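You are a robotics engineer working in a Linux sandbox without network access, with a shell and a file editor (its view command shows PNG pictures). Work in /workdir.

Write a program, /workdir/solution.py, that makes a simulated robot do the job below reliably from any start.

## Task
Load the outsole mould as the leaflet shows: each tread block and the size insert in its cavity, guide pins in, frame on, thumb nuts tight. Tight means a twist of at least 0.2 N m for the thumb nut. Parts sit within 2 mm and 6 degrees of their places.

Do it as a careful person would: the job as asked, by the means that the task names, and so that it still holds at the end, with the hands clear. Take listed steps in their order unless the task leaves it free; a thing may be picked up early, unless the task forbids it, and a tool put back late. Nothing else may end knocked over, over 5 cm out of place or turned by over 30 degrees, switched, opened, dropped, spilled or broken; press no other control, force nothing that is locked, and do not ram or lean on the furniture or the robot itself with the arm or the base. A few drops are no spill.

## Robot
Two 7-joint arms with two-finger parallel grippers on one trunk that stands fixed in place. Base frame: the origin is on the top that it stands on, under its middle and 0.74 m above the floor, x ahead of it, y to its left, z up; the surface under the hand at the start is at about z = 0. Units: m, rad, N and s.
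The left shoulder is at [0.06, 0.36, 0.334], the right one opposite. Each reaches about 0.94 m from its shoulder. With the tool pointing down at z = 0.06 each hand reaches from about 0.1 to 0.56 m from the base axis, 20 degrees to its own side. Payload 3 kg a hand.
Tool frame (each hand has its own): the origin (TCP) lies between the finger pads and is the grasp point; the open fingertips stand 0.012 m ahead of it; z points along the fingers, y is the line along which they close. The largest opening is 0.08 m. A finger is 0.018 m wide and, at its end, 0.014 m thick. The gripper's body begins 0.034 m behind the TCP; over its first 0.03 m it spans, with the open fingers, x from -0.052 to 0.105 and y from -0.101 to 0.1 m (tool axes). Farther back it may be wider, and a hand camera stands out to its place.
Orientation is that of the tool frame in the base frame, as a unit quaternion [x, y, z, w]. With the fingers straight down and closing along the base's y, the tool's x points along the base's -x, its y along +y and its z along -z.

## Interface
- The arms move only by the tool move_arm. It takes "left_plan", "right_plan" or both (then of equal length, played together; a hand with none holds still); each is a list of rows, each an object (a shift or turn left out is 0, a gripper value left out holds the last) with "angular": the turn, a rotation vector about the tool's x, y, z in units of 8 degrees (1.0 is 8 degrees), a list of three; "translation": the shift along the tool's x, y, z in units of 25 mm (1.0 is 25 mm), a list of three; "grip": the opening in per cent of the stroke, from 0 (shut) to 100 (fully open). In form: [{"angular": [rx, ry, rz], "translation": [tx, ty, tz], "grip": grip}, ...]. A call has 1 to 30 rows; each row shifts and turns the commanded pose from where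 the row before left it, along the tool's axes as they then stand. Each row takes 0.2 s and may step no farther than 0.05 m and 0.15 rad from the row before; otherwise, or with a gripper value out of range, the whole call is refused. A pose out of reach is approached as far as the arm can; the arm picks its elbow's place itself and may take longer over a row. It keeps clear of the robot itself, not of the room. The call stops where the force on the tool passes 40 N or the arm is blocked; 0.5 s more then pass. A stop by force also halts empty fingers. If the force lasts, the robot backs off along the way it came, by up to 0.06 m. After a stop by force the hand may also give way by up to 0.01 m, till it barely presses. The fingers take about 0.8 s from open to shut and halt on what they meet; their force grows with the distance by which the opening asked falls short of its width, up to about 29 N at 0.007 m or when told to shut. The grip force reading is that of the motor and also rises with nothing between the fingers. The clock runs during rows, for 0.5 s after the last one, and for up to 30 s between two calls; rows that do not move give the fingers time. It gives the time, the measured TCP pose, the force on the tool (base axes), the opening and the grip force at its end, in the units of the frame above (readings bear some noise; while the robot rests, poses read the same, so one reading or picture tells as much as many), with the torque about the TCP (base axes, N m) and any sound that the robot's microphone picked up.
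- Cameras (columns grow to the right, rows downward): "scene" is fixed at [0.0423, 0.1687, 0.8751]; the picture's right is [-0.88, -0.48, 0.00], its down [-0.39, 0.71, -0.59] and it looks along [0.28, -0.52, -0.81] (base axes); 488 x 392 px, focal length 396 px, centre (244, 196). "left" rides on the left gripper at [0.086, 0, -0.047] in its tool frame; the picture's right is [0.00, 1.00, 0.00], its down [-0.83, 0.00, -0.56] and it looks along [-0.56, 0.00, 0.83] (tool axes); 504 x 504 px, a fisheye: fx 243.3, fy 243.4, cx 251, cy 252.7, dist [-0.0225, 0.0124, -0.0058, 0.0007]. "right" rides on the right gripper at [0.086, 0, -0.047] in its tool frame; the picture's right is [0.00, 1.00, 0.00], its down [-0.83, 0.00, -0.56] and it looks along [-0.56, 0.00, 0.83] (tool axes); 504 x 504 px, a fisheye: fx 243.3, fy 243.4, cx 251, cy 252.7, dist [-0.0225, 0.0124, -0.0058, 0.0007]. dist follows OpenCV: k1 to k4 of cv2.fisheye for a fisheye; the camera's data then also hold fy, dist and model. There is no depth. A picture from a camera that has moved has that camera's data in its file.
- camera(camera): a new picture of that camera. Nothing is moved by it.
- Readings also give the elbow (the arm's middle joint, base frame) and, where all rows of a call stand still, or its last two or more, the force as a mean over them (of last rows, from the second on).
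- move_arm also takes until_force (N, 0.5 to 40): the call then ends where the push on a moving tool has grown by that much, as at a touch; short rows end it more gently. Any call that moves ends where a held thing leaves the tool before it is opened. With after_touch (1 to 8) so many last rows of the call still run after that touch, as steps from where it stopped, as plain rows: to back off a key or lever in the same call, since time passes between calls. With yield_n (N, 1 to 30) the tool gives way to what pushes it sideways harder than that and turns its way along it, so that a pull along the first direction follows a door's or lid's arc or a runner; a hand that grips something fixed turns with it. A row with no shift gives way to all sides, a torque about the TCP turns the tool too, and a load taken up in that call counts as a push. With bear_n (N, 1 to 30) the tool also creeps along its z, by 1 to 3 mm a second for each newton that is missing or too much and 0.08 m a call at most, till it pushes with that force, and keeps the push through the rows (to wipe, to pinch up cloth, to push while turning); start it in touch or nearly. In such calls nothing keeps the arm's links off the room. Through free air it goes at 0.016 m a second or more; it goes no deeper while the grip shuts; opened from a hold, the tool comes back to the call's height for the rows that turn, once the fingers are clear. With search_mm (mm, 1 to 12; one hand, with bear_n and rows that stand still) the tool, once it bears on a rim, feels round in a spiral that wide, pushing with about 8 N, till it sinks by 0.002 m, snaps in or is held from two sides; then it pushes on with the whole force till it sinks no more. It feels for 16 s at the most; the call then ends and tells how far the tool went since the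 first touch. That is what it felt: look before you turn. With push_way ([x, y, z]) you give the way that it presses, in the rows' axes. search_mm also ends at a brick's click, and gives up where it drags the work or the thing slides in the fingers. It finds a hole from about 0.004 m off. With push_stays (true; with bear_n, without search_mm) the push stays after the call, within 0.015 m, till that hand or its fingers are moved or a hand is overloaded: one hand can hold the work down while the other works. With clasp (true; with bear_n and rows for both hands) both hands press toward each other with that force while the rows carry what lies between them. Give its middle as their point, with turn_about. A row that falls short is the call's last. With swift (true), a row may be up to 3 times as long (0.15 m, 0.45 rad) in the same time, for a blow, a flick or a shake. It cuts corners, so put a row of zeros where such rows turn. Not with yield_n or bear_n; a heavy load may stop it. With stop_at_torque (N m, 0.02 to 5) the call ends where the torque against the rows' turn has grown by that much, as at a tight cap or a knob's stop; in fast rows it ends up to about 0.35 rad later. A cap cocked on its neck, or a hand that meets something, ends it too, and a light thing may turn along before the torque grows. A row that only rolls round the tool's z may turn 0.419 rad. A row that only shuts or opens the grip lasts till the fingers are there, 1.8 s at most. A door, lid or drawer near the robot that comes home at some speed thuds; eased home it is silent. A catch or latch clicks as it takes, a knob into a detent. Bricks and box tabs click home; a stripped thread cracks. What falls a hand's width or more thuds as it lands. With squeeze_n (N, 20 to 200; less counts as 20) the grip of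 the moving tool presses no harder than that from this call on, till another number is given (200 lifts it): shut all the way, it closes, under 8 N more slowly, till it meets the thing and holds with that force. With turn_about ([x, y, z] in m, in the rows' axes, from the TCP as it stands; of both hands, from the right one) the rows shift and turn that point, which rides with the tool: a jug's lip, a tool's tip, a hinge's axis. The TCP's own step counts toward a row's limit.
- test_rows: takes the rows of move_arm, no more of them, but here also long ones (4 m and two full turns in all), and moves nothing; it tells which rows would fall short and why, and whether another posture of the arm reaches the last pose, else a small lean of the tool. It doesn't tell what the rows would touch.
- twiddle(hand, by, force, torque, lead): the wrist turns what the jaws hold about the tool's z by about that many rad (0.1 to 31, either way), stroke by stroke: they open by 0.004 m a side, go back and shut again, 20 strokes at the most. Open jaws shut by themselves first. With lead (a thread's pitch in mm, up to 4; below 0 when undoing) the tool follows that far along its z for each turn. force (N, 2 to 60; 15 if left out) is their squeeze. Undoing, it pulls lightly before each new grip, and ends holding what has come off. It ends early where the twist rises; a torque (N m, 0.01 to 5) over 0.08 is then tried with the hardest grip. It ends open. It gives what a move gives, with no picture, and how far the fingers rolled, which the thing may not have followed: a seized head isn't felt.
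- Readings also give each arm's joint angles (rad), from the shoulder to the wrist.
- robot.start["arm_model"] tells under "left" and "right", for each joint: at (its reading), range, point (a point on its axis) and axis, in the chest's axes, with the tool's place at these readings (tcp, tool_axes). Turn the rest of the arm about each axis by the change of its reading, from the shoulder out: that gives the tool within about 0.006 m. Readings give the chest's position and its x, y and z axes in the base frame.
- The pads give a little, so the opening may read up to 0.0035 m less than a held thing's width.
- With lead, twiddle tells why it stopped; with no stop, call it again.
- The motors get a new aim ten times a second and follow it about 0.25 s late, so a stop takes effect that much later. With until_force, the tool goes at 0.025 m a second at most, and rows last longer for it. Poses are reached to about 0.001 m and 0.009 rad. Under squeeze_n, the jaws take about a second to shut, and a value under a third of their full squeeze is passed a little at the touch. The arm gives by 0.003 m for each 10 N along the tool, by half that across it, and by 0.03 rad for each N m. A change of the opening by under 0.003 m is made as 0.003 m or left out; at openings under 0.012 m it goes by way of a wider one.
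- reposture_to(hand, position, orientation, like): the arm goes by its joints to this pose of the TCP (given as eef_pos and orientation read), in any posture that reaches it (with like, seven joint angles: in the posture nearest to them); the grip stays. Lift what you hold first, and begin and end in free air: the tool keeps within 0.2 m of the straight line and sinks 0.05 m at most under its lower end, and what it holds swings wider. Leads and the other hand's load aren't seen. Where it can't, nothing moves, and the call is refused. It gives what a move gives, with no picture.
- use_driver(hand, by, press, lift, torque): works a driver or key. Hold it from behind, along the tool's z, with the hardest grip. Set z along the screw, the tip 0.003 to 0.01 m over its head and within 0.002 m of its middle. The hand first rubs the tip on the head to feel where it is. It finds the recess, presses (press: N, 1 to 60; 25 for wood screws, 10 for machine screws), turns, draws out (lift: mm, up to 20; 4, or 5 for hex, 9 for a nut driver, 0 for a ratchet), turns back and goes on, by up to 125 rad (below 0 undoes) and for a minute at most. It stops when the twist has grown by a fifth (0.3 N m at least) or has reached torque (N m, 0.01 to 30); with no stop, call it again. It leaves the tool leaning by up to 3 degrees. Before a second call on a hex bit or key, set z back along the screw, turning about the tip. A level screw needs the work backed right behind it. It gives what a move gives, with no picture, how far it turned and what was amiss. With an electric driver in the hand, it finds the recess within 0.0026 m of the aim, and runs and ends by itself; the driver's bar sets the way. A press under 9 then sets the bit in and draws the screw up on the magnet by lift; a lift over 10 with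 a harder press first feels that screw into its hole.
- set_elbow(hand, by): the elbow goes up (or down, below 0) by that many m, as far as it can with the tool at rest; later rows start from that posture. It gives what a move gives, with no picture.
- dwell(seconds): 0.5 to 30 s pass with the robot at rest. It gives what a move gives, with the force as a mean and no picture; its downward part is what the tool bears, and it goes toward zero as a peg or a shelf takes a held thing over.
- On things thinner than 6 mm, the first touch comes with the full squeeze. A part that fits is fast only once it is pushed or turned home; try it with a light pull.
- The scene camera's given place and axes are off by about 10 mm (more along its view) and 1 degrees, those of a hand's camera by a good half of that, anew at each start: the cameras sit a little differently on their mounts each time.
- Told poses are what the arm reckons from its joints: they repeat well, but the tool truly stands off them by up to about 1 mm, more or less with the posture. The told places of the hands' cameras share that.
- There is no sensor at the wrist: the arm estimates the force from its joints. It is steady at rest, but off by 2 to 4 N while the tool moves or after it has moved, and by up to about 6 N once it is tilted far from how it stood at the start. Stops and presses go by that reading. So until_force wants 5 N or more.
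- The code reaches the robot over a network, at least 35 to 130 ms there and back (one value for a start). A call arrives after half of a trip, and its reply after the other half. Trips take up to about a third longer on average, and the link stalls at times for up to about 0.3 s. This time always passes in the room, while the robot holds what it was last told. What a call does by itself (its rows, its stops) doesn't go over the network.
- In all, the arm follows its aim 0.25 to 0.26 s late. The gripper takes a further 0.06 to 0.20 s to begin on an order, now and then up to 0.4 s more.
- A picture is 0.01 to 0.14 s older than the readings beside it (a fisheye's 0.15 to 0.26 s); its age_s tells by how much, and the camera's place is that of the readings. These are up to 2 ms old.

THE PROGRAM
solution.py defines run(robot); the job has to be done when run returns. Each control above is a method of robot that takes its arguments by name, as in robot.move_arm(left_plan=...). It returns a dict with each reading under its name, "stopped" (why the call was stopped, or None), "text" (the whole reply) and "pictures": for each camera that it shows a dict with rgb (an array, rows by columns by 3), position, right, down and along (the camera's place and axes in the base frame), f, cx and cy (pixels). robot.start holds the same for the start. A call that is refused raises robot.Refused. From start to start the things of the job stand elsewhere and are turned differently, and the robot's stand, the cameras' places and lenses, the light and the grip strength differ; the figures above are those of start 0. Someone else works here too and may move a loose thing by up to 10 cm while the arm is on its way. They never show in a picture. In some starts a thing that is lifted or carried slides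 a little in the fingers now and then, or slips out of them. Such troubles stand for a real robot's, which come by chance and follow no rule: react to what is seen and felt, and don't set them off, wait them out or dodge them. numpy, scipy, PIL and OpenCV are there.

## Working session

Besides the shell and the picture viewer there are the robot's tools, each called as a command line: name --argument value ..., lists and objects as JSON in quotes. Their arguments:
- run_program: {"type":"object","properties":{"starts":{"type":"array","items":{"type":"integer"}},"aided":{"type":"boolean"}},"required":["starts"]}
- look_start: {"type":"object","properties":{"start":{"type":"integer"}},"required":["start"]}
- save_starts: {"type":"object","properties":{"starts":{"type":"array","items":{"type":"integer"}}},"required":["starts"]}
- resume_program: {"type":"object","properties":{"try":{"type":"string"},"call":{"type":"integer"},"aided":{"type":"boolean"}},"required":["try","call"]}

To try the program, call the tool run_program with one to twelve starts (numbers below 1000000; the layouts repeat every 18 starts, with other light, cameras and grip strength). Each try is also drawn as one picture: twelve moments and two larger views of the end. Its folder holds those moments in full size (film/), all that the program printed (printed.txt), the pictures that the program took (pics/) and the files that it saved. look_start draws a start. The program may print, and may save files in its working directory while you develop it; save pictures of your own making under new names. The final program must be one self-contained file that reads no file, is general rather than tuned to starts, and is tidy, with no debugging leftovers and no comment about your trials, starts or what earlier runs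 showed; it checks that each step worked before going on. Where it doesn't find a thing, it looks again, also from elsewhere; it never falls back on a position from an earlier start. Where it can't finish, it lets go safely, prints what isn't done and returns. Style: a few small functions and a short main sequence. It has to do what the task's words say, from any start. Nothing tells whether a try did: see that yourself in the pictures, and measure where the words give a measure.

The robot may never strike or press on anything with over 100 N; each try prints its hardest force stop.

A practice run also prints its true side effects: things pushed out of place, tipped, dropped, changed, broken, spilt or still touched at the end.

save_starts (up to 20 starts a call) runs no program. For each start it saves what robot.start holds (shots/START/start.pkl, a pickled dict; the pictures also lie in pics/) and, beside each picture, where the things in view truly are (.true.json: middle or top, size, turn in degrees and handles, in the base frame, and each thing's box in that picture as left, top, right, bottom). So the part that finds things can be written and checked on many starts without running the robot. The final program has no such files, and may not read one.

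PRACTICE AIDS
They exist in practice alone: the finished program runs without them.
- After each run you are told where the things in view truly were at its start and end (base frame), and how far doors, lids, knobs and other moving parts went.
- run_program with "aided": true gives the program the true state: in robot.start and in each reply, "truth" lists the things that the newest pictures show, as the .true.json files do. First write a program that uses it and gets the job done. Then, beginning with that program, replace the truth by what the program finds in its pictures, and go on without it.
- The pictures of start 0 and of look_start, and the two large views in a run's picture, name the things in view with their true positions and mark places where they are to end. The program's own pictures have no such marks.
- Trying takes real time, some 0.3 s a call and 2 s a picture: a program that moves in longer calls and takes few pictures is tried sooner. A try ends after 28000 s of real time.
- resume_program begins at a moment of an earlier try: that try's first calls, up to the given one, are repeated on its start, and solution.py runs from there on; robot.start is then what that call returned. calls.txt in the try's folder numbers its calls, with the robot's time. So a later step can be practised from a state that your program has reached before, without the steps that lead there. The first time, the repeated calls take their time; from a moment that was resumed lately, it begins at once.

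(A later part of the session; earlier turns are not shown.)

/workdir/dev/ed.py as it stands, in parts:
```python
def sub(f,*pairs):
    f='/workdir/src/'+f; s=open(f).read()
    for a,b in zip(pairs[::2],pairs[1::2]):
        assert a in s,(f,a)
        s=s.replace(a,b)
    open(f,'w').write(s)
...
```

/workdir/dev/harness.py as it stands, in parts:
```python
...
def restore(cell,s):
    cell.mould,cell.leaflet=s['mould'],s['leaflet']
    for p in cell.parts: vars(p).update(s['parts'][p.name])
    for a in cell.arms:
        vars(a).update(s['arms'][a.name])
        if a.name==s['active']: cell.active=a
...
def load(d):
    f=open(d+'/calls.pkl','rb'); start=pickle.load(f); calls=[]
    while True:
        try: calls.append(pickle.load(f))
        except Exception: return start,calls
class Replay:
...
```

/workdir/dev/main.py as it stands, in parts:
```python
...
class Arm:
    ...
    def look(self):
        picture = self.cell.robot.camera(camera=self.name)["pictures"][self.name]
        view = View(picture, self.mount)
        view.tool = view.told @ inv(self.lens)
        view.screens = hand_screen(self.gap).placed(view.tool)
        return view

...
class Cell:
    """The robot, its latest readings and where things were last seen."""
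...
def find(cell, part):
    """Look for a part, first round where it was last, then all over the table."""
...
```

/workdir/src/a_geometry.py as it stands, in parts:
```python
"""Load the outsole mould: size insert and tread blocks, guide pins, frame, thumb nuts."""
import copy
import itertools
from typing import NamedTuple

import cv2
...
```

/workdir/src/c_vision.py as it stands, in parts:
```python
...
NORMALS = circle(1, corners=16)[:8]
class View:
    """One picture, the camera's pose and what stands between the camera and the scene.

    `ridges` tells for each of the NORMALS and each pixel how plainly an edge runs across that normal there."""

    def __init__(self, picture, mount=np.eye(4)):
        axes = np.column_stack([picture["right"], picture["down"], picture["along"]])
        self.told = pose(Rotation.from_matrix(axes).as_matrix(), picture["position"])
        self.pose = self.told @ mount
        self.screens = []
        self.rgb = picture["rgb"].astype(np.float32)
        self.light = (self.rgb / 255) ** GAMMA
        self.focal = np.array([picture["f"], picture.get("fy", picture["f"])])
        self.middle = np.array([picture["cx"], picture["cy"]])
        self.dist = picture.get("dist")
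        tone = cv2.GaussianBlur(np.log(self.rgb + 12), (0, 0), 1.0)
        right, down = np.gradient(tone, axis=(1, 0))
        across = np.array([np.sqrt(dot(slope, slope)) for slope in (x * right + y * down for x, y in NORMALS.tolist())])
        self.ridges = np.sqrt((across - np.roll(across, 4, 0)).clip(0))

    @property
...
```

```bash
cd /workdir; cat src/h_moves.py src/i_frame.py src/y_debug.py src/z_main.py; cat dev/harness.py
```

```text
# ---------------------------------------------------------------- picking up and setting down

def confirm(cell, part, at, view):
    """The exact pose of a part that a close view should show at a pose; notes it if it lies otherwise."""
    middle = apply(at, part.solid.centre)
    view = view.behind(cell.pieces(part), middle, 0.04)
    if upright(at) and not part.round:
        share, T, seen = recognise(cell.kin(part.colour), middle + (10 * MM - part.solid.centre[2]) * Z, view)[0]
    else:
        shifts = np.array([(x, y, 0) for x in range(-5, 6) for y in range(-5, 6)]) * MM
        slack = (3, 3, 0.7, 0.5, 0.5, 0) if upright(at) else (3, 3, 0.7, 3, 3, 6)
        (T, share), seen = settle(part, trace(part.solid, at, [view], shifts)[1], [view], slack), part
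    print(f'   confirm {seen.name} {share:.2f}', fmt(inv(at) @ T), truth_of(part, T))  #DBG
    part.lose()
    if share > (0.45 if part.round else 0.6):
        assign(cell, seen, T)
    if part.pose is None or np.any(np.greater(apart(at, T), (0.004, 6))):
        raise Trouble("it is not where it was seen")
    return T


def release(arm, gap, hover):
    arm.grip(gap)
    arm.move(shift(z=LIFT) @ arm.aim, hover, rest=2)


def take(cell, part, arm, hold, begin):
    """Grip a part and lift it; gives its pose in the tool's frame."""
    cell.use(arm)
    arm.travel(begin.posture)
    if arm.gap < hold.width + SPREAD - 2 * MM:
        arm.grip(hold.width + SPREAD)
    at = confirm(cell, part, begin.at, arm.look())
    T = at @ hold.tool
    blocked = arm.move(shift(z=LIFT) @ T, rest=2, gap=hold.width + SPREAD) or arm.move(T, step=0.004, until_force=7)
    width = 0 if blocked else arm.grip(0)
    print(f'   grip {width * 1000:.1f} of {hold.width * 1000:.1f}', fmt(inv(T) @ arm.tool))  #DBG
    part.lose()
    if not max(0.6 * hold.width, 4 * MM) < width < hold.width + 4 * MM:
        release(arm, hold.width + SPREAD, begin.hover)
        raise Trouble("it is not between the fingers")
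    held = inv(arm.tool) @ at
    held[1, 3] = inv(hold.tool)[1, 3]
    arm.load = apply(held, part.solid.corners[::3])
    arm.move(shift(z=LIFT) @ T, begin.hover)
    return held


def in_hand(part, held, view):
    """The held part's pose in the tool's frame as the view shows it."""
    T, share = fit(part.solid, view.tool @ held, [view], (2, 0.7, 1, 1, 4, 1), about=inv(held))
    print(f'   in hand {share:.2f}', fmt(inv(view.tool) @ T @ inv(held)), truth_of(part, view.tool @ held))  #DBG
    return held


def mould_in(cell, view):
    """How the mould seems displaced in this view, which makes up for small errors of the arm."""
    base = cell.frame if cell.frame.done else Part("mould", None, MOULD, (0, 0, 0), PLATE, 0)
    view = copy.copy(view)
    view.screens = view.screens + [piece for part in cell.parts if part.done and part is not base
                                   for piece in part.bulk.placed(part.pose)]
    T, share = fit(base.solid, cell.mould @ base.place, [view], (1.5, 1.5, 1, 0.2, 0.2, 0.5), (3, 2, 1.5))
    print(f'   mould {share:.2f}', fmt(inv(cell.mould @ base.place) @ T))  #DBG
    return T @ inv(cell.mould @ base.place) if share > 0.4 else np.eye(4)


def line_up(cell, part, arm, end, held):
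    """Bring the held part above its place; gives that place as the arm reckons it and the part's pose in the hand."""
    arm.travel(end.posture)
    view = arm.look()
    held = in_hand(part, held, view)
    view.screens = view.screens + part.solid.placed(view.tool @ held)
    return mould_in(cell, view) @ end.at, held


def seated(cell, part, goal, view):
    """Whether a view shows the part in its place."""
    view = view.behind(cell.pieces(part), goal[:3, 3], 0.04)
    share = settle(part, goal, [view], (0.6, 0.6, 0.5, 0.7, 0.7, 0.7), reaches=(2, 1.5))[1]
    T, other = settle(part, shift(z=2 * MM) @ goal, [view], (1.5, 1.5, 3, 6, 6, 2))
    print(f'   seated {share:.2f} other {other:.2f}', fmt(inv(goal) @ T), truth_of(part, goal))  #DBG
    return share > 0.45 and (share > other - 0.1 or np.all(np.less(apart(goal, T), (1.5 * MM, 4))))


def finish(cell, part, arm, hold, end, goal):
    """Let go of a part in its place and check it."""
    release(arm, hold.width + SPREAD, end.hover)
    part.pose = end.at
    if not seated(cell, part, goal, arm.look()):
        part.lose()
        raise Trouble("it does not sit in its place")
    part.done = True


def insert(cell, part, arm, hold, end, held):
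    """Set the held part into its place in the mould."""
    goal, held = line_up(cell, part, arm, end, held)
    T = goal @ inv(held)
    arm.move(shift(z=LIFT) @ T, shift(z=PLATE_TOP - part.place[2, 3] + 3 * MM) @ T, step=0.02)
    stopped = arm.move(shift(z=-2 * MM) @ T, step=0.002, until_force=18)
    print('   down', stopped, fmt(inv(goal) @ arm.tool @ held), arm.reading('force'), truth_of(part, goal))  #DBG
    finish(cell, part, arm, hold, end, goal)


def set_aside(cell, part, arm, hold, end, held):
    """Set the held part down on the table."""
    arm.travel(end.posture)
    T = end.at @ inv(held)
    arm.move(shift(z=LIFT) @ T, shift(z=6 * MM) @ T)
    arm.move(T, step=0.002, until_force=6)
    release(arm, hold.width + SPREAD, end.hover)
    part.pose = level(end.at) if slant(end.at) < 30 else end.at
    if not upright(part.pose):
        part.lose()


PITCH, THREAD, TIGHT = 1.3 * MM, 8 * MM, 0.3


def screw_on(cell, part, arm, hold, end, held):
    """Set the held nut on its stud and turn it, stroke by stroke, till it is tight."""
    goal, held = line_up(cell, part, arm, end, held)
    arm.move(shift(z=LIFT) @ goal @ inv(held), shift(z=THREAD + 4 * MM) @ goal @ inv(held), step=0.02)
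    arm.move(shift(z=THREAD - 1.5 * MM) @ goal @ inv(held), step=0.001, until_force=10)
    print('   down', fmt(inv(goal) @ arm.tool @ held), arm.reading('force'), truth_of(part, goal))  #DBG

    def stroke(start, stop, tool, **options):
        height = max(THREAD - 1.5 * MM - PITCH * turned / 360, 0)
        angles = np.linspace(start, stop, int(np.ceil(abs(stop - start) / 15)) + 1)
        return arm.move(*(shift(z=height) @ goal @ turn(Z, -angle) @ tool for angle in angles), **options)

    turned, tight, tool = 0, 0, inv(held)
    while turned < 9 * 360 and tight < 2:
        stopped = stroke(0, end.sweep, tool, stop_at_torque=TIGHT)
        angle = (30 - heading(inv(goal) @ arm.tool @ inv(tool))) % 360 - 30
        print(f'   stroke {turned:.0f} +{angle:.0f}', stopped, round(arm.gap * 1000, 1), arm.reading('force'), arm.reading('ft_torque'), fmt(inv(arm.aim) @ arm.tool))  #DBG
        if turned == 0:
            T = arm.aim
            print('   pull', arm.move(shift(z=5 * MM) @ T, step=0.001, until_force=6), fmt(inv(T) @ arm.tool), arm.reading('force'))  #DBG
            arm.move(T)
        turned, tight, tool = turned + angle, (tight + 1) * stopped, hold.tool
        arm.grip(hold.width + SPREAD)
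        stroke(angle, 0, tool)
        if tight < 2:
            arm.grip(0)
    finish(cell, part, arm, hold, end, goal)


def find(cell, part):
    """Look for a part, first round where it was last, then all over the table."""
    for point in [part.last] * (part.last is not None) + [apply(cell.mould, np.array([u, v, 0])) for u, v in LOOKOUTS]:
        if part.pose is None:
            view = cell.peek(point * [1, 1, 0], 0.25)
            clear_up(cell, notice(cell, [view] if view else []), [part])
    if part.pose is None:
        raise Trouble("it is not to be seen")


def shift_part(cell, part, ways):
    """Move a part one step on: to its place if one of the ways can take it there, else to a free spot."""
    plan = ways and upright(part.pose) and direct_plan(cell, part, part.pose, ways, ways[0][0] + 2.5)
    put = set_aside if not plan else screw_on if part in cell.nuts else insert
    plan = plan or relay_plan(cell, part, ways)
    if not plan:
        raise Trouble("it is out of reach")
    arm, hold, begin, end = plan
    print('  ', put.__name__, arm.name, 'tilt', round(slant(begin.at @ hold.tool @ DOWN)), round(slant(end.at @ hold.tool @ DOWN)), 'slant', round(slant(begin.at)), round(slant(end.at)), 'width', round(hold.width * 1000), f'{begin.cost:.1f} {end.cost:.1f}', end.sweep or '')  #DBG
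    try:
        put(cell, part, arm, hold, end, take(cell, part, arm, hold, begin))
    except Slip as slip:
        part.lose(slip.where)
        print('   SLIP at', (slip.where * 1000).round(), 'call', REC.n)  #DBG
        arm.move(shift(z=0.03) @ arm.aim)
        raise


def load(cell, part):
    """Bring a part to its place, by way of a free spot where no one grip can take it there."""
    for _ in range(6):
        mark(cell, part.name)  #DBG
        try:
            find(cell, part)
            if part is cell.frame:
                load_frame(cell)
            else:
                shift_part(cell, part, finishes(cell, part))
        except Trouble as trouble:
            print(f"{part.name}: {trouble}")
            if "reach" in str(trouble) or "to be seen" in str(trouble): return  #DBG
        if part.done:
            return


def clear_mould(cell):
    """Take loose parts off the mould."""
    for part in cell.parts:
        if part.pose is not None and not part.done and part is not cell.frame:
            if (abs(apply(inv(cell.mould), part.middle)[:2]) < (0.16, 0.075)).all():
                mark(cell, part.name + ' off the mould')  #DBG
                try:
                    shift_part(cell, part, ())
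                except Trouble as trouble:
                    print(f"{part.name}: {trouble}")


# ---------------------------------------------------------------- the frame, carried with both hands

END_RAILS = [(-141.7, 0.1, 1.5), (141.5, 4.5, 1.5)]
RAIL_WIDTH, CARRY_HEIGHT, FRAME_DROPS = 27 * MM, 0.062, (3.5 * MM, 13.5 * MM)


def move_both(cell, targets, step=0.02, rest=0, **options):
    """Move both tools straight to their targets, in step with each other; tells whether something stopped them."""
    count = max(len(rows_between(arm.aim, T, step)) for arm, T in zip(cell.arms, targets))
    plans = {f"{arm.name}_plan": rows_between(arm.aim, T, step, count) + [{}] * rest for arm, T in zip(cell.arms, targets)}
    for arm, T in zip(cell.arms, targets):
        arm.aim = T
    return bool(cell.call("move_arm", **plans, **options)["stopped"])


def grip_both(cell, gap):
    cell.call("move_arm", **{f"{arm.name}_plan": [{"grip": 100 * gap / STROKE}] for arm in cell.arms})


def frame_way(start, goal):
    """The frame's poses from where it is lifted to above its place."""
    first, last = level(start, max(CARRY_HEIGHT, start[2, 3] + 0.02)), level(goal, CARRY_HEIGHT)
    six = as_six(inv(first) @ last)
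    return [first @ nudge(six * share) for share in np.linspace(0, 1, 5 + int(abs(six[5]) / 0.2))]


def frame_plan(cell):
    """For each arm, the tool's pose on its end of the frame and its posture above that end."""
    start, goal = cell.frame.pose, cell.mould @ cell.frame.place
    way = [shift(z=0.07) @ start, start, *frame_way(start, goal), shift(z=0.01) @ goal]
    tools = [[(shift(*np.multiply(rail, MM) + 9 * MM * np.sin(np.radians(tilt)) * Z) @ hand_pose((0, 0, 0), yaw, tilt)
               @ shift(z=-0.012), tilt / 40) for yaw in (90, 270) for tilt in (0, 15, 28)] for rail in END_RAILS]
    best = (np.inf,)
    for (tool, poor), (other, other_poor) in itertools.product(*tools):
        if poor + other_poor < best[0] and min(cell.clearance(start @ T, RAIL_WIDTH + SPREAD, cell.frame) for T in (tool, other)) > 0:
            cost, path = cell.arms[0].postures_for([T @ tool for T in way])
            if path is not None:
                other_cost, other_path = cell.arms[1].postures_for([T @ other for T in way], path)
                if other_path is not None:
                    best = cheapest(best, (cost + other_cost + poor + other_poor, (tool, other), (path[0], other_path[0])))
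    print('   frame plan', best[0], [(round(heading(T)), round(slant(T @ DOWN))) for T in best[1]] if len(best) > 1 else None)  #DBG
    return best[1:]


def load_frame(cell):
    frame = cell.frame
    plan = frame_plan(cell)
    if not plan:
        raise Trouble('it is out of reach')
    tools, postures = plan
    cell.use(cell.arms[0])
    for arm, q in zip(cell.arms, postures):
        arm.travel(q)
    grip_both(cell, RAIL_WIDTH + SPREAD)
    fits = [fit(FRAME, frame.pose, [arm.look()], (3, 3, 0.5, 0.3, 0.3, 1)) for arm in cell.arms]
    for T, share in fits:  #DBG
        print(f'   frame {share:.2f}', fmt(inv(frame.pose) @ T))  #DBG
    grips = [T @ tool for (T, _), tool in zip(fits, tools)]
    move_both(cell, [shift(z=LIFT) @ T for T in grips])
    move_both(cell, grips, step=0.004, until_force=7)
    grip_both(cell, 0)
    print('   gaps', [arm.gap for arm in cell.arms], [arm.reading('force') for arm in cell.arms])  #DBG
    tools = [inv(frame.pose) @ T for T in grips]
    goal = cell.mould @ frame.place
    way = frame_way(frame.pose, goal)
    for T in way:
        move_both(cell, [T @ tool for tool in tools], rest=2 * (T is way[-1]))
        print('   way', [arm.gap for arm in cell.arms], [arm.reading('force') for arm in cell.arms], [fmt(inv(arm.aim) @ arm.tool) for arm in cell.arms])  #DBG
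    for arm, tool in zip(cell.arms, tools):
        view = arm.look()
        T, share = fit(FRAME, view.tool @ inv(tool), [view], (2, 2, 1, 2, 1, 1), about=tool)
        print(f'   in hand {share:.2f}', fmt(inv(goal) @ T), truth_of(frame, T))  #DBG
    low = [shift(z=drop) @ goal @ tool for tool, drop in zip(tools, FRAME_DROPS)]
    move_both(cell, [shift(z=0.031) @ goal @ tool for tool in tools])
    stopped = move_both(cell, [shift(z=FRAME_DROPS[1]) @ goal @ tool for tool in tools], step=0.0015, until_force=8)
    print('   down', stopped, [fmt(inv(goal) @ arm.tool @ inv(tool)) for arm, tool in zip(cell.arms, tools)], [arm.reading('force') for arm in cell.arms])  #DBG
    slope = goal @ shift(END_RAILS[1][0] * MM, 0, FRAME_DROPS[1]) @ turn(Y, -2) @ shift(-END_RAILS[1][0] * MM)
    stopped = move_both(cell, [slope @ tool for tool in tools], step=0.0015, until_force=8)
    print('   down', stopped, [fmt(inv(goal) @ arm.tool @ inv(tool)) for arm, tool in zip(cell.arms, tools)], [arm.reading('force') for arm in cell.arms])  #DBG
    for arm in cell.arms:
        arm.grip(RAIL_WIDTH + 6 * MM)
    move_both(cell, [shift(z=0.08) @ arm.aim for arm in cell.arms], rest=2)
    for arm in cell.arms:
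        T, share = fit(FRAME, goal, [arm.look()], (1, 1, 3, 3, 3, 1))
        print(f'   seated {share:.2f}', fmt(inv(goal) @ T), truth_of(frame, goal))  #DBG
    frame.pose, frame.done = goal, True
def fmt(T):  #DBG
    s = as_six(T)  #DBG
    return '[%.1f %.1f %.1f | %.1f %.1f %.1f]' % (*s[:3] * 1000, *np.degrees(s[3:]))  #DBG
def truth_of(part, T):  #DBG
    things = [t for t in REC.truth or [] if isinstance(t, dict)]  #DBG
    if not things: return ''  #DBG
    c = apply(T, part.solid.centre)  #DBG
    t = min(things, key=lambda t: np.linalg.norm(c - t['centre']))  #DBG
    if np.linalg.norm(c - t['centre']) > 0.03: return 'TRUE none'  #DBG
    return 'TRUE %s yaw %.0f tilt %s' % (((t['centre'] - c) * 1000).round(1), (t['yaw'] - heading(T) + 180) % 360 - 180, t['tilt'])  #DBG
def mark(cell, text):  #DBG
    import harness  #DBG
    print(text, 'call', REC.n, 't', round(REC.clock))  #DBG
    harness.checkpoint(REC, cell)  #DBG


def carry_on(cell):
    clear_mould(cell)
    for part in cell.parts:
        if not part.done:
            load(cell, part)
    mark(cell, 'end')  #DBG
    for arm in cell.arms:
        arm.travel(arm.rest)
    print("not done:", [part.name for part in cell.parts if not part.done])


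def run(robot):
    cell = Cell(robot)
    find_mould(cell)
    for arm in cell.arms[::-1]:
        calibrate(cell, arm)
    clear_up(cell, notice(cell, survey(cell)), cell.fillings + cell.nuts)
    carry_on(cell)
import pickle,time,shutil,traceback,sys
import numpy as np
class Rec:
    def __init__(s,robot):
        s._r=robot; s.start=robot.start; s.Refused=robot.Refused; s._f=open('calls.pkl','wb'); pickle.dump(robot.start,s._f); s.n=0; s.real=0; s.states={}; s.dir='.'; s.truth=robot.start.get('truth'); s.clock=0
    def __getattr__(s,name):
        def f(**kw):
            t=time.time(); s.n+=1
            try: o=getattr(s._r,name)(**kw)
            except s.Refused as e:
                pickle.dump((name,kw,str(e)),s._f); print('   REFUSED',s.n,name,e); raise
            finally: s.real+=time.time()-t
            pickle.dump((name,kw,dict(o)),s._f); s._f.flush()
            if 'truth' in o: s.truth=o['truth']
            s.clock=o.get('clock',s.clock)
            return o
        return f
def state_of(cell):
    return dict(mould=cell.mould,leaflet=cell.leaflet,active=cell.active.name,parts={p.name:{k:v for k,v in vars(p).items() if k in('pose','done','last')} for p in cell.parts},
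                arms={a.name:dict(mount=a.mount,aim=a.aim) for a in cell.arms})
def restore(cell,s):
    cell.mould,cell.leaflet=s['mould'],s['leaflet']
    for p in cell.parts: vars(p).update(s['parts'][p.name])
    for a in cell.arms:
        vars(a).update(s['arms'][a.name])
        if a.name==s['active']: cell.active=a
def checkpoint(rec,cell):
    rec.states[rec.n]=state_of(cell); pickle.dump(rec.states,open(rec.dir+'/states.pkl','wb'))
def resumed(robot,r,main):
    d,n=open('/workdir/dev/resume.txt').read().split()[:2]; n=int(n); d='/workdir/runs/'+d
    st,calls=load(d); now=dict(robot.start); r.start=st; r._f.seek(0); r._f.truncate(); pickle.dump(st,r._f)
    for c in calls[:n]: pickle.dump(c,r._f)
    r.n=n; cell=main.Cell(r)
    for c in calls[:n]:
        if c[0]!='camera' and isinstance(c[2],dict): cell.readings.update(c[2])
    cell.readings.update(now); old=pickle.load(open(d+'/states.pkl','rb')); r.states={k:v for k,v in old.items() if k<=n}; restore(cell,old[n]); main.carry_on(cell)
def run(robot):
    shutil.copy('/workdir/dev/main.py','main_used.py')
    import main
    np.set_printoptions(precision=2,suppress=True,linewidth=200)
    r=Rec(robot); t=time.time(); main.REC=r
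    out=sys.stdout; sys.stdout=open('log.txt','w',buffering=1)
    try: main.run(r) if robot.start.get('clock',1)==0 else resumed(robot,r,main)
    except Exception: traceback.print_exc(file=sys.stdout)
    finally:
        sys.stdout.close(); sys.stdout=out
        print(''.join(open('log.txt').readlines()[-2:])[-300:],'real %.0f s, in calls %.0f s'%(time.time()-t,r.real))
class Refused(Exception): pass
class Done(BaseException): pass
def load(d):
    f=open(d+'/calls.pkl','rb'); start=pickle.load(f); calls=[]
    while True:
        try: calls.append(pickle.load(f))
        except Exception: return start,calls
class Replay:
    Refused=Refused
    def __init__(s,d,upto=10**9): s.start,s.calls=load(d); s.n=0; s.states={}; s.dir=d; s.upto=upto; s.truth=s.start.get('truth'); s.clock=0
    def __getattr__(s,name):
        def f(**kw):
            if s.n>=min(len(s.calls),s.upto): raise Done()
            nm,k,o=s.calls[s.n]; s.n+=1
            if nm!=name: print('replay diverged at',s.n,nm,name); raise Done()
            if isinstance(o,str): raise Refused(o)
            s.truth=o.get('truth',s.truth); s.clock=o.get('clock',s.clock); return o
        return f
```

```bash
cd /workdir; cat dev/rv.py dev/t41.py dev/ed.py; grep -h "real\|SLIP" runs/019*/log.txt runs/019*/printed.txt 2>/dev/null | head -40; grep -h "pull" runs/019*/log.txt | head -20; ls runs | tail -12
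```

```text
from ba import *
import harness
def run_views(d):
    """call number -> View (with final mounts), and the last state"""
    d='/workdir/runs/'+d; st,calls=harness.load(d); states=pickle.load(open(d+'/states.pkl','rb')); s=states[min(states)]
    r=harness.Replay(d); cell=Cell(r); harness.restore(cell,s); views={}; truth={}
    for i,(n,k,o) in enumerate(calls,1):
        if isinstance(o,str): continue
        if n=='camera' and k['camera']!='scene':
            arm=cell.arms[k['camera']=='right']; r.n=i-1; views[i]=arm.look(); views[i].arm=arm; views[i].truth=o.get('truth')
        else: cell.readings.update(o)
    return cell,views,states
from rv import *
import sys,os
def things(cell):
    out=[(MOULD,cell.mould),(MOULD,shift(z=-.006)@cell.mould),(FITTINGS,cell.mould),(LEAFLET,cell.leaflet),(FRAME,shift(z=-.008)@cell.frame.pose)]
    return out+[(p.solid,p.pose) for p in cell.parts if p.pose is not None]
ims=[]
for a in sys.argv[1:]:
    r,ns=a.split(':'); cell,views,states=run_views('019_start'+r)
    for n in map(int,ns.split(',')):
        harness.restore(cell,states[max(k for k in states if k<=n)]); v=views[n]; w=v.without(things(cell))
        e=w.ridges.max(0); ims.append([(255*(v.rgb/255)**.8).astype(np.uint8),np.dstack([(e*500).clip(0,255).astype(np.uint8)]*3)])
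os.remove('/workdir/v/a.png'); save('a',tile([list(x) for x in zip(*ims)]))
def sub(f,*pairs):
    f='/workdir/src/'+f; s=open(f).read()
    for a,b in zip(pairs[::2],pairs[1::2]):
        assert a in s,(f,a)
        s=s.replace(a,b)
    open(f,'w').write(s)
def swap(f,start,end,new):
    """replace from the text `start` up to (not including) `end` (None = end of file)"""
    f='/workdir/src/'+f; s=open(f).read(); a=s.index(start); b=len(s) if end is None else s.index(end,a+1)
    open(f,'w').write(s[:a]+new+s[b:])
   SLIP at [305. -79.  98.] call 152
   SLIP at [  91. -217.   72.] call 231
   SLIP at [ 465. -643.  115.] call 450
   SLIP at [ 352. -286.   58.] call 663
   SLIP at [ 301. -295.   65.] call 681
   SLIP at [303. -46.  82.] call 434
   SLIP at [302. -45.  64.] call 460
   SLIP at [310. -38.  88.] call 477
   SLIP at [310. -40.  83.] call 495
   SLIP at [189.  -6.  65.] call 572
 real 2138 s, in calls 1545 s
 real 1615 s, in calls 987 s
 real 1748 s, in calls 1081 s
 real 3443 s, in calls 1803 s
 real 2565 s, in calls 1637 s
 real 1960 s, in calls 1355 s
 real 2690 s, in calls 1498 s
 real 2069 s, in calls 1219 s
   pull False [-3.0 -1.9 -0.9 | 0.3 -0.3 0.3] [-5.6  8.  -1.1]
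   pull True [0.8 0.3 -0.8 | 0.2 0.0 -0.1] [ 0.7 -1.3  1.6]
   pull True [0.6 -0.3 -1.2 | 0.1 0.1 0.1] [0.3 1.1 0.3]
   pull True [1.5 -0.1 -0.8 | 0.2 0.1 -0.0] [ 1.8 -1.1  0.6]
   pull True [0.1 -1.3 -1.7 | 0.2 -0.0 0.1] [ 0.  -4.2  0.2]
   pull True [-1.8 0.2 -0.7 | 0.1 -0.3 0.1] [3.  2.2 1.3]
015_start3
016_start3
017_start3
018_start3
019_start0
019_start1
019_start11
019_start12
019_start2
019_start5
019_start6
019_start8
```

```bash
cd /workdir; grep -h "   down" runs/019*/log.txt | cut -c1-130 | awk 'NR%2==0' | head -70
```

```text
   down True [-0.6 0.8 4.0 | -0.1 -0.1 0.0] [ 1.7 -0.2  1.6] TRUE [-0.1 -2.7  2.9] yaw 0 tilt 11
   down True [0.1 0.6 0.6 | 0.0 0.1 -0.1] [-1.2  1.3  7. ] TRUE [0.2 2.  0.5] yaw -2 tilt 1
   down False [0.2 0.9 -0.9 | 0.1 -0.1 0.3] [1.8 2.3 4.4] TRUE [ 2.3  0.6 -0.7] yaw 0 tilt 1
   down False [0.0 0.4 -1.2 | -0.2 0.2 0.0] [0.  2.  8.2] TRUE [ 0.1  0.1 -0.2] yaw 0 tilt 0
   down False ['[-1.3 0.4 11.7 | 0.1 0.1 0.5]', '[-0.4 -0.6 12.4 | -0.0 0.1 0.4]'] [array([-1.4,  6.1,  1.4]), array([1. , 2.1, 0.
   down [-1.0 0.3 8.6 | -0.1 0.0 0.2] [-0.2  2.   5.7] TRUE [0.3 2.4 8.2] yaw 105 tilt 0
   down False [-0.0 0.2 -0.6 | 0.1 0.1 0.1] [-0.6  0.9  3.2] TRUE [ 0.1 -0.3 -0.5] yaw -0 tilt 1
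   down False [0.7 0.2 -0.7 | 0.0 -0.1 -0.4] [ 1.8 -2.2  1.6] TRUE [-0.5 -0.8 -0.6] yaw -1 tilt 1
   down False [-0.4 -0.1 -0.5 | -0.1 0.1 0.1] [0.9 2.  5.7] TRUE [-1.1  0.7  0. ] yaw 0 tilt 0
   down False [-0.0 0.4 -0.0 | 0.1 -0.2 -0.1] [-0.4 -3.   8.8] TRUE [ 0.9 -0.2  0.5] yaw -5 tilt 2
   down False [-0.0 0.5 -0.6 | 0.2 -0.1 -0.2] [ 0.3 -0.1  9.9] TRUE [ 0.1 -1.1 -0.1] yaw 0 tilt 0
   down False [0.4 1.2 0.4 | -0.0 0.1 0.1] [ 4.5 -2.2  1.8] TRUE [ 0.3 -0.3  0.5] yaw -0 tilt 1
   down False [-0.0 -0.5 -0.3 | -0.0 0.0 -0.1] [-2.8 -1.  10.2] TRUE [ 0.7 -0.3 -0. ] yaw 0 tilt 1
   down False ['[0.8 2.1 12.7 | -0.0 -0.1 0.6]', '[0.3 -1.1 11.7 | -0.1 0.2 0.5]'] [array([ 1.8, -3.8, -1.6]), array([-1. , -0.8, 
   down False [0.2 -1.3 0.5 | -0.1 0.1 -0.1] [-1.3  1.1  4.6] TRUE [-0.8 -0.1  0. ] yaw 0 tilt 3
   down False [0.4 -0.2 -0.8 | -0.1 -0.1 0.2] [ 0.5 -0.7  4.8] TRUE [ 0.1 -0.2 -0.5] yaw 0 tilt 1
   down False [0.5 0.0 -0.5 | -0.1 -0.2 0.0] [0.9 0.4 5.2] TRUE [-0.2 -0.   0.2] yaw 0 tilt 0
   down True [0.2 0.9 16.0 | -0.0 0.2 -0.2] [-0.1 -1.1  1. ] TRUE [ 1.5 -1.  16.9] yaw 120 tilt 1
   down False ['[0.4 -0.5 8.6 | -0.3 -2.1 -0.1]', '[-0.2 -0.3 6.9 | -0.3 -1.8 0.5]'] [array([-0.2, -4.9,  1. ]), array([-0.8,  5.3
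   down False [0.0 -0.1 -0.8 | -0.2 -0.1 0.1] [0.4 0.6 0.8] TRUE [ 0.7  0.  -0.3] yaw 0 tilt 0
   down False [-0.1 0.8 -0.3 | -0.3 0.2 0.3] [0.3 3.7 1.9] TRUE [ 0.8 -0.   0.5] yaw 0 tilt 0
   down False [-0.1 -0.6 0.5 | -0.1 0.0 0.0] [-1.7  3.6  1.1] TRUE [-0.3 -0.2  0.5] yaw 0 tilt 0
   down False [0.1 0.4 -1.3 | -0.3 0.1 0.3] [2. 3. 1.] TRUE [ 0.5 -0.3 -0.8] yaw 120 tilt 0
   down False [0.6 0.6 -1.0 | 0.1 0.3 0.2] [-0.3  0.9  5.4] TRUE [ 0.3 -1.1 -0. ] yaw 0 tilt 0
   down False [-0.4 -0.3 -0.2 | 0.1 -0.1 -0.1] [-1.4 -0.2  6.8] TRUE [-0.7  0.7  0. ] yaw 0 tilt 1
   down False [-0.1 0.1 -0.4 | 0.2 -0.1 0.1] [-0.5  0.   3.8] TRUE [-0.3  0.9  0. ] yaw 0 tilt 0
   down False [-0.2 -0.2 -0.4 | -0.0 0.1 0.2] [ 0.1 -2.6  4.7] TRUE [-1.1  0.4 -0.1] yaw 0 tilt 0
   down False [-0.2 0.5 -0.5 | -0.1 0.1 -0.2] [0.  2.  2.7] TRUE [ 0.3 -0.8 -0.4] yaw 0 tilt 0
   down True [0.3 -0.2 16.3 | -0.2 0.0 0.1] [-0.4  1.   4.6] TRUE [-0.4 -0.2 16.1] yaw 0 tilt 6
   down False ['[0.7 -1.1 12.2 | 0.2 -0.3 -0.3]', '[0.1 -0.1 13.7 | 0.1 -0.0 0.3]'] [array([ 0.7, -1.7, -1. ]), array([ 2.5,  0.7,
   down [0.1 -0.3 8.7 | -0.0 -0.1 0.1] [1.2 0.7 2.1] TRUE none
   down False [0.3 -0.2 -0.1 | 0.1 0.1 -0.1] [-1.8 -3.1  5.7] TRUE [ 1.  -0.9  0.3] yaw -0 tilt 0
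   down False [-0.4 0.3 -0.8 | 0.1 -0.0 -0.1] [-1.3 -0.6  2.3] TRUE [0.2 0.6 0.1] yaw 0 tilt 1
   down True [-0.2 0.3 4.9 | -0.1 -0.3 -0.0] [-0.2  0.2 -0.1] TRUE [ 0.4 -2.3  6.2] yaw -0 tilt 2
   down False [0.2 0.5 0.3 | 0.1 -0.2 0.3] [0.4 0.6 4.4] TRUE [ 0.2 -0.7  0.4] yaw 1 tilt 0
   down True [-0.2 0.4 -0.3 | 0.3 0.0 -0.2] [ 2.4 -2.9 -1.9] TRUE [ 0.2 -0.8  0.3] yaw 0 tilt 0
   down False [0.2 -0.2 -0.7 | -0.0 0.0 -0.1] [ 3.8 -0.8  1.4] TRUE [ 0.5  0.4 -0.3] yaw -180 tilt 0
   down False ['[-0.2 -0.8 7.4 | 0.3 -2.0 -0.0]', '[0.4 0.9 8.0 | 0.2 -2.0 -0.3]'] [array([ 1.2, -2.8, -2.9]), array([-0.8, -2.3, 
   down True [0.3 1.4 -0.7 | 0.2 -0.1 0.2] [5.5 2.2 0. ] TRUE [ 0.9 -1.  -0.9] yaw 0 tilt 0
   down False [-0.5 0.2 -0.1 | 0.0 0.2 -0.2] [-0.6  1.7  6.9] TRUE [ 0.8 -1.   0.4] yaw -1 tilt 0
   down False [0.6 -0.2 -0.3 | 0.1 -0.0 -0.2] [1.8 3.1 5.6] TRUE [-0.2 -0.9 -0.1] yaw 0 tilt 0
   down False [-0.4 0.9 -0.6 | 0.3 -0.0 -0.2] [3.3 1.3 6.1] TRUE [ 0.9 -1.3 -0.3] yaw 0 tilt 0
   down False [-0.4 0.3 0.6 | 0.0 0.0 0.1] [2.5 0.9 7.9] TRUE [-0.2 -0.2  0.8] yaw -0 tilt 0
   down False [-0.1 0.0 -0.9 | -0.2 -0.2 -0.1] [0.6 3.3 6. ] TRUE [ 0.3 -0.2 -0.3] yaw -0 tilt 0
   down False [1.0 -0.5 -0.5 | -0.3 -0.2 0.3] [1.5 1.2 6.3] TRUE [ 0.4 -0.3 -1. ] yaw 120 tilt 0
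   down False ['[0.2 -0.2 13.5 | -0.2 -0.2 0.1]', '[0.5 0.8 13.3 | 0.1 -0.1 -0.1]'] [array([ 0.7,  0.8, -2. ]), array([ 1.1,  2.8,
   down [-0.4 0.5 8.1 | -0.1 -0.0 0.1] [2.1 4.  0.2] TRUE none
```

```bash
cd /workdir; cat > dev/e1.py <<'E'
from ed import *
sub('a_geometry.py','import copy\nimport itertools\n','import copy\nimport functools\nimport itertools\n')
sub('c_vision.py','''    """One picture, the camera's pose and what stands between the camera and the scene.

    `ridges` tells for each of the NORMALS and each pixel how plainly an edge runs across that normal there."""
''','''    """One picture, the camera's pose and what stands between the camera and the scene."""
''','''        self.dist = picture.get("dist")
        tone =''','''        self.dist = picture.get("dist")

    @functools.cached_property
    def ridges(self):
        """For each of the NORMALS and each pixel, how plainly an edge runs across that normal there."""
        tone =''','''        self.ridges = np.sqrt((across - np.roll(across, 4, 0)).clip(0))''','''        return np.sqrt((across - np.roll(across, 4, 0)).clip(0))''')
E
cd dev; python e1.py; cd ..; ./build.sh; cat > dev/rv.py <<'E'
from ba import *
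import harness
def run_views(d,only=None):
    """call number -> View (with final mounts), and the last state"""
    d='/workdir/runs/'+d; st,calls=harness.load(d); states=pickle.load(open(d+'/states.pkl','rb')); s=states[min(states)]
    r=harness.Replay.__new__(harness.Replay); r.start,r.calls,r.n,r.upto,r.truth,r.clock=st,calls,0,10**9,None,0
    cell=Cell(r); harness.restore(cell,s); views={}
    for i,(n,k,o) in enumerate(calls,1):
        if isinstance(o,str): continue
        if n=='camera' and k['camera']!='scene':
            if only is not None and i not in only: continue
            arm=cell.arms[k['camera']=='right']; r.n=i-1; views[i]=arm.look(); views[i].arm=arm; views[i].truth=o.get('truth')
        else: cell.readings.update(o)
    return cell,views,states
E
sed -i "s/r,ns=a.split(':'); cell,views,states=run_views('019_start'+r)/r,ns=a.split(':'); cell,views,states=run_views('019_start'+r,set(map(int,ns.split(','))))/" dev/t41.py; cd dev; OMP_NUM_THREADS=1 python t41.py 5:320,322 6:251 && echo ok
```

```text
ok
```

View /workdir/v/a.png

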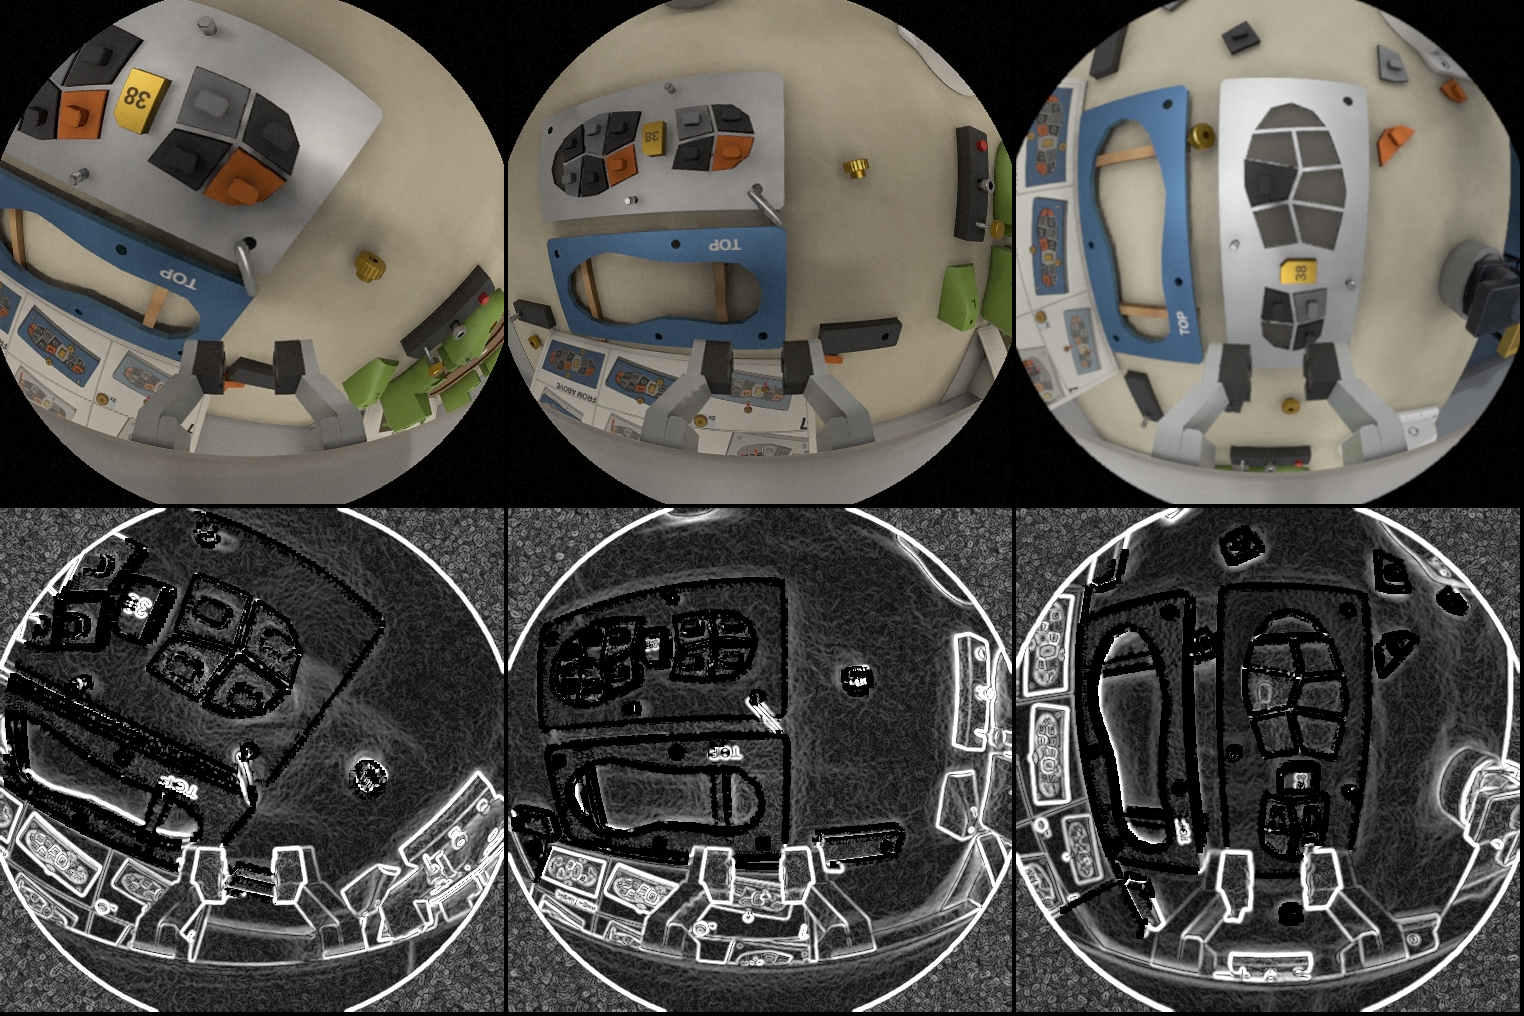

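```bash
cd /workdir; grep -h "seated" runs/019*/log.txt | grep other | awk '{print $2}' | sort -n | awk '{printf "%s ",$1}'; echo; grep -h "seated" runs/019*/log.txt | grep other | sort -k2 -n | head -14 | cut -c1-150; cd dev; cat > t42.py <<'E'
import harness,glob,collections,re
c=collections.Counter()
for d in glob.glob('/workdir/runs/019*'):
    st,calls=harness.load(d)
    for n,k,o in calls:
        if isinstance(o,str): c['REF '+re.sub(r'[-\d.]+','#',o)[:200]]+=1; continue
        if n=='camera': continue
        t=o['text']; i=t.find('clock'); 
        c[(n,re.sub(r'[-\d.]+','#',str(o['stopped']))[:90],re.sub(r'[-\d.]+','#',t[:i])[:260])]+=1
for k,v in c.most_common(): print(v,k)
E
OMP_NUM_THREADS=1 python t42.py
```

```text
0.21 0.24 0.29 0.32 0.33 0.37 0.42 0.48 0.48 0.50 0.51 0.52 0.53 0.55 0.58 0.60 0.61 0.61 0.62 0.63 0.63 0.64 0.65 0.66 0.66 0.67 0.68 0.69 0.70 0.70 0.70 0.70 0.70 0.72 0.72 0.72 0.72 0.73 0.73 0.74 0.74 0.74 0.75 0.75 0.75 0.76 0.76 0.76 0.77 0.77 0.78 0.78 0.78 0.78 0.78 0.78 0.79 0.79 0.80 0.80 0.80 0.80 0.80 0.81 0.81 0.82 0.82 0.82 0.82 0.82 0.83 0.83 0.83 0.83 0.83 0.83 0.84 0.86 0.88 0.88 0.89 0.89 
   seated 0.21 other 0.36 [-0.0 -0.2 2.1 | 1.0 -0.1 -0.0] TRUE [17.6  8.8 -0.9] yaw 102 tilt 90
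   seated 0.24 other 0.31 [0.7 0.6 0.9 | 1.3 -2.6 0.0] TRUE [ 0.5 -0.3 -0.8] yaw 120 tilt 0
   seated 0.29 other 0.47 [0.6 -0.0 2.4 | -3.0 -4.0 0.6] TRUE [ 0.4 -1.3  3.2] yaw -0 tilt 10
   seated 0.32 other 0.64 [0.6 0.1 4.4 | 0.2 0.1 0.0] TRUE [-0.2 -0.2  6. ] yaw -107 tilt 0
   seated 0.33 other 0.56 [0.6 0.5 4.3 | 1.1 0.4 -0.0] TRUE none
   seated 0.37 other 0.71 [0.6 0.2 3.8 | 0.2 0.8 0.0] TRUE [-1.1  0.1  5.9] yaw -173 tilt 0
   seated 0.42 other 0.42 [0.0 0.3 1.8 | 0.4 0.3 0.0] TRUE [ 0.5  0.4 -0.3] yaw -180 tilt 0
   seated 0.48 other 0.58 [0.5 -0.6 0.3 | -1.2 -2.1 -0.0] TRUE [0.2 0.2 0.1] yaw 100 tilt 0
   seated 0.48 other 0.79 [1.4 1.0 0.4 | 2.2 -1.1 0.5] TRUE [ 0.3 -0.3  0.5] yaw 1 tilt 0
   seated 0.50 other 0.55 [0.5 1.4 1.0 | 1.6 -2.0 0.0] TRUE [0.6 0.6 0.4] yaw 120 tilt 0
   seated 0.51 other 0.61 [0.5 0.8 0.1 | 1.3 -2.0 0.0] TRUE [ 0.3  1.  -0.6] yaw -180 tilt 0
   seated 0.52 other 0.56 [-0.0 0.3 3.0 | 0.2 -0.4 0.6] TRUE [-0.1 -2.7  2.9] yaw 1 tilt 12
   seated 0.53 other 0.75 [-0.0 0.7 -0.6 | 2.2 -1.1 -0.4] TRUE [ 0.7  0.  -0.3] yaw 0 tilt 0
   seated 0.55 other 0.73 [-0.6 0.1 0.3 | -1.7 -2.0 -0.0] TRUE none
1615 ('reposture_to', 'None', '')
1466 ('move_arm', 'None', '')
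375 REF it found no way there; nothing moved
33 ('move_arm', 'stopped in row # (right hand): the force on the tool changed by as much as was asked; the ', '')
11 ('reposture_to', 'stopped (left hand): the force on the tool passed its limit at # N (the readings are from ', '')
9 ('move_arm', 'stopped in row # (left hand): the force on the tool changed by as much as was asked; the c', '')
8 ('move_arm', 'stopped in row # (right hand): the torque grew by the amount asked; the commanded pose is ', '')
8 ('move_arm', 'stopped in row # (left hand): the force on the tool passed its limit at # N (the readings ', '')
6 ('reposture_to', 'stopped (left hand): the held thing left the tool; the commanded pose is now the measured ', '')
4 ('move_arm', 'stopped in row # (right hand): the force on the tool passed its limit at # N (the readings', '')
4 ('move_arm', 'stopped in row # (left hand): the torque grew by the amount asked; the commanded pose is n', '')
1 ('reposture_to', 'stopped (right hand): the held thing left the tool; the commanded pose is now the measured', '')
1 ('move_arm', 'stopped in row # (left hand): the held thing left the tool; the commanded pose is now the ', '')
1 ('move_arm', 'stopped in row # (right hand): the held thing left the tool; the commanded pose is now the', '')
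```

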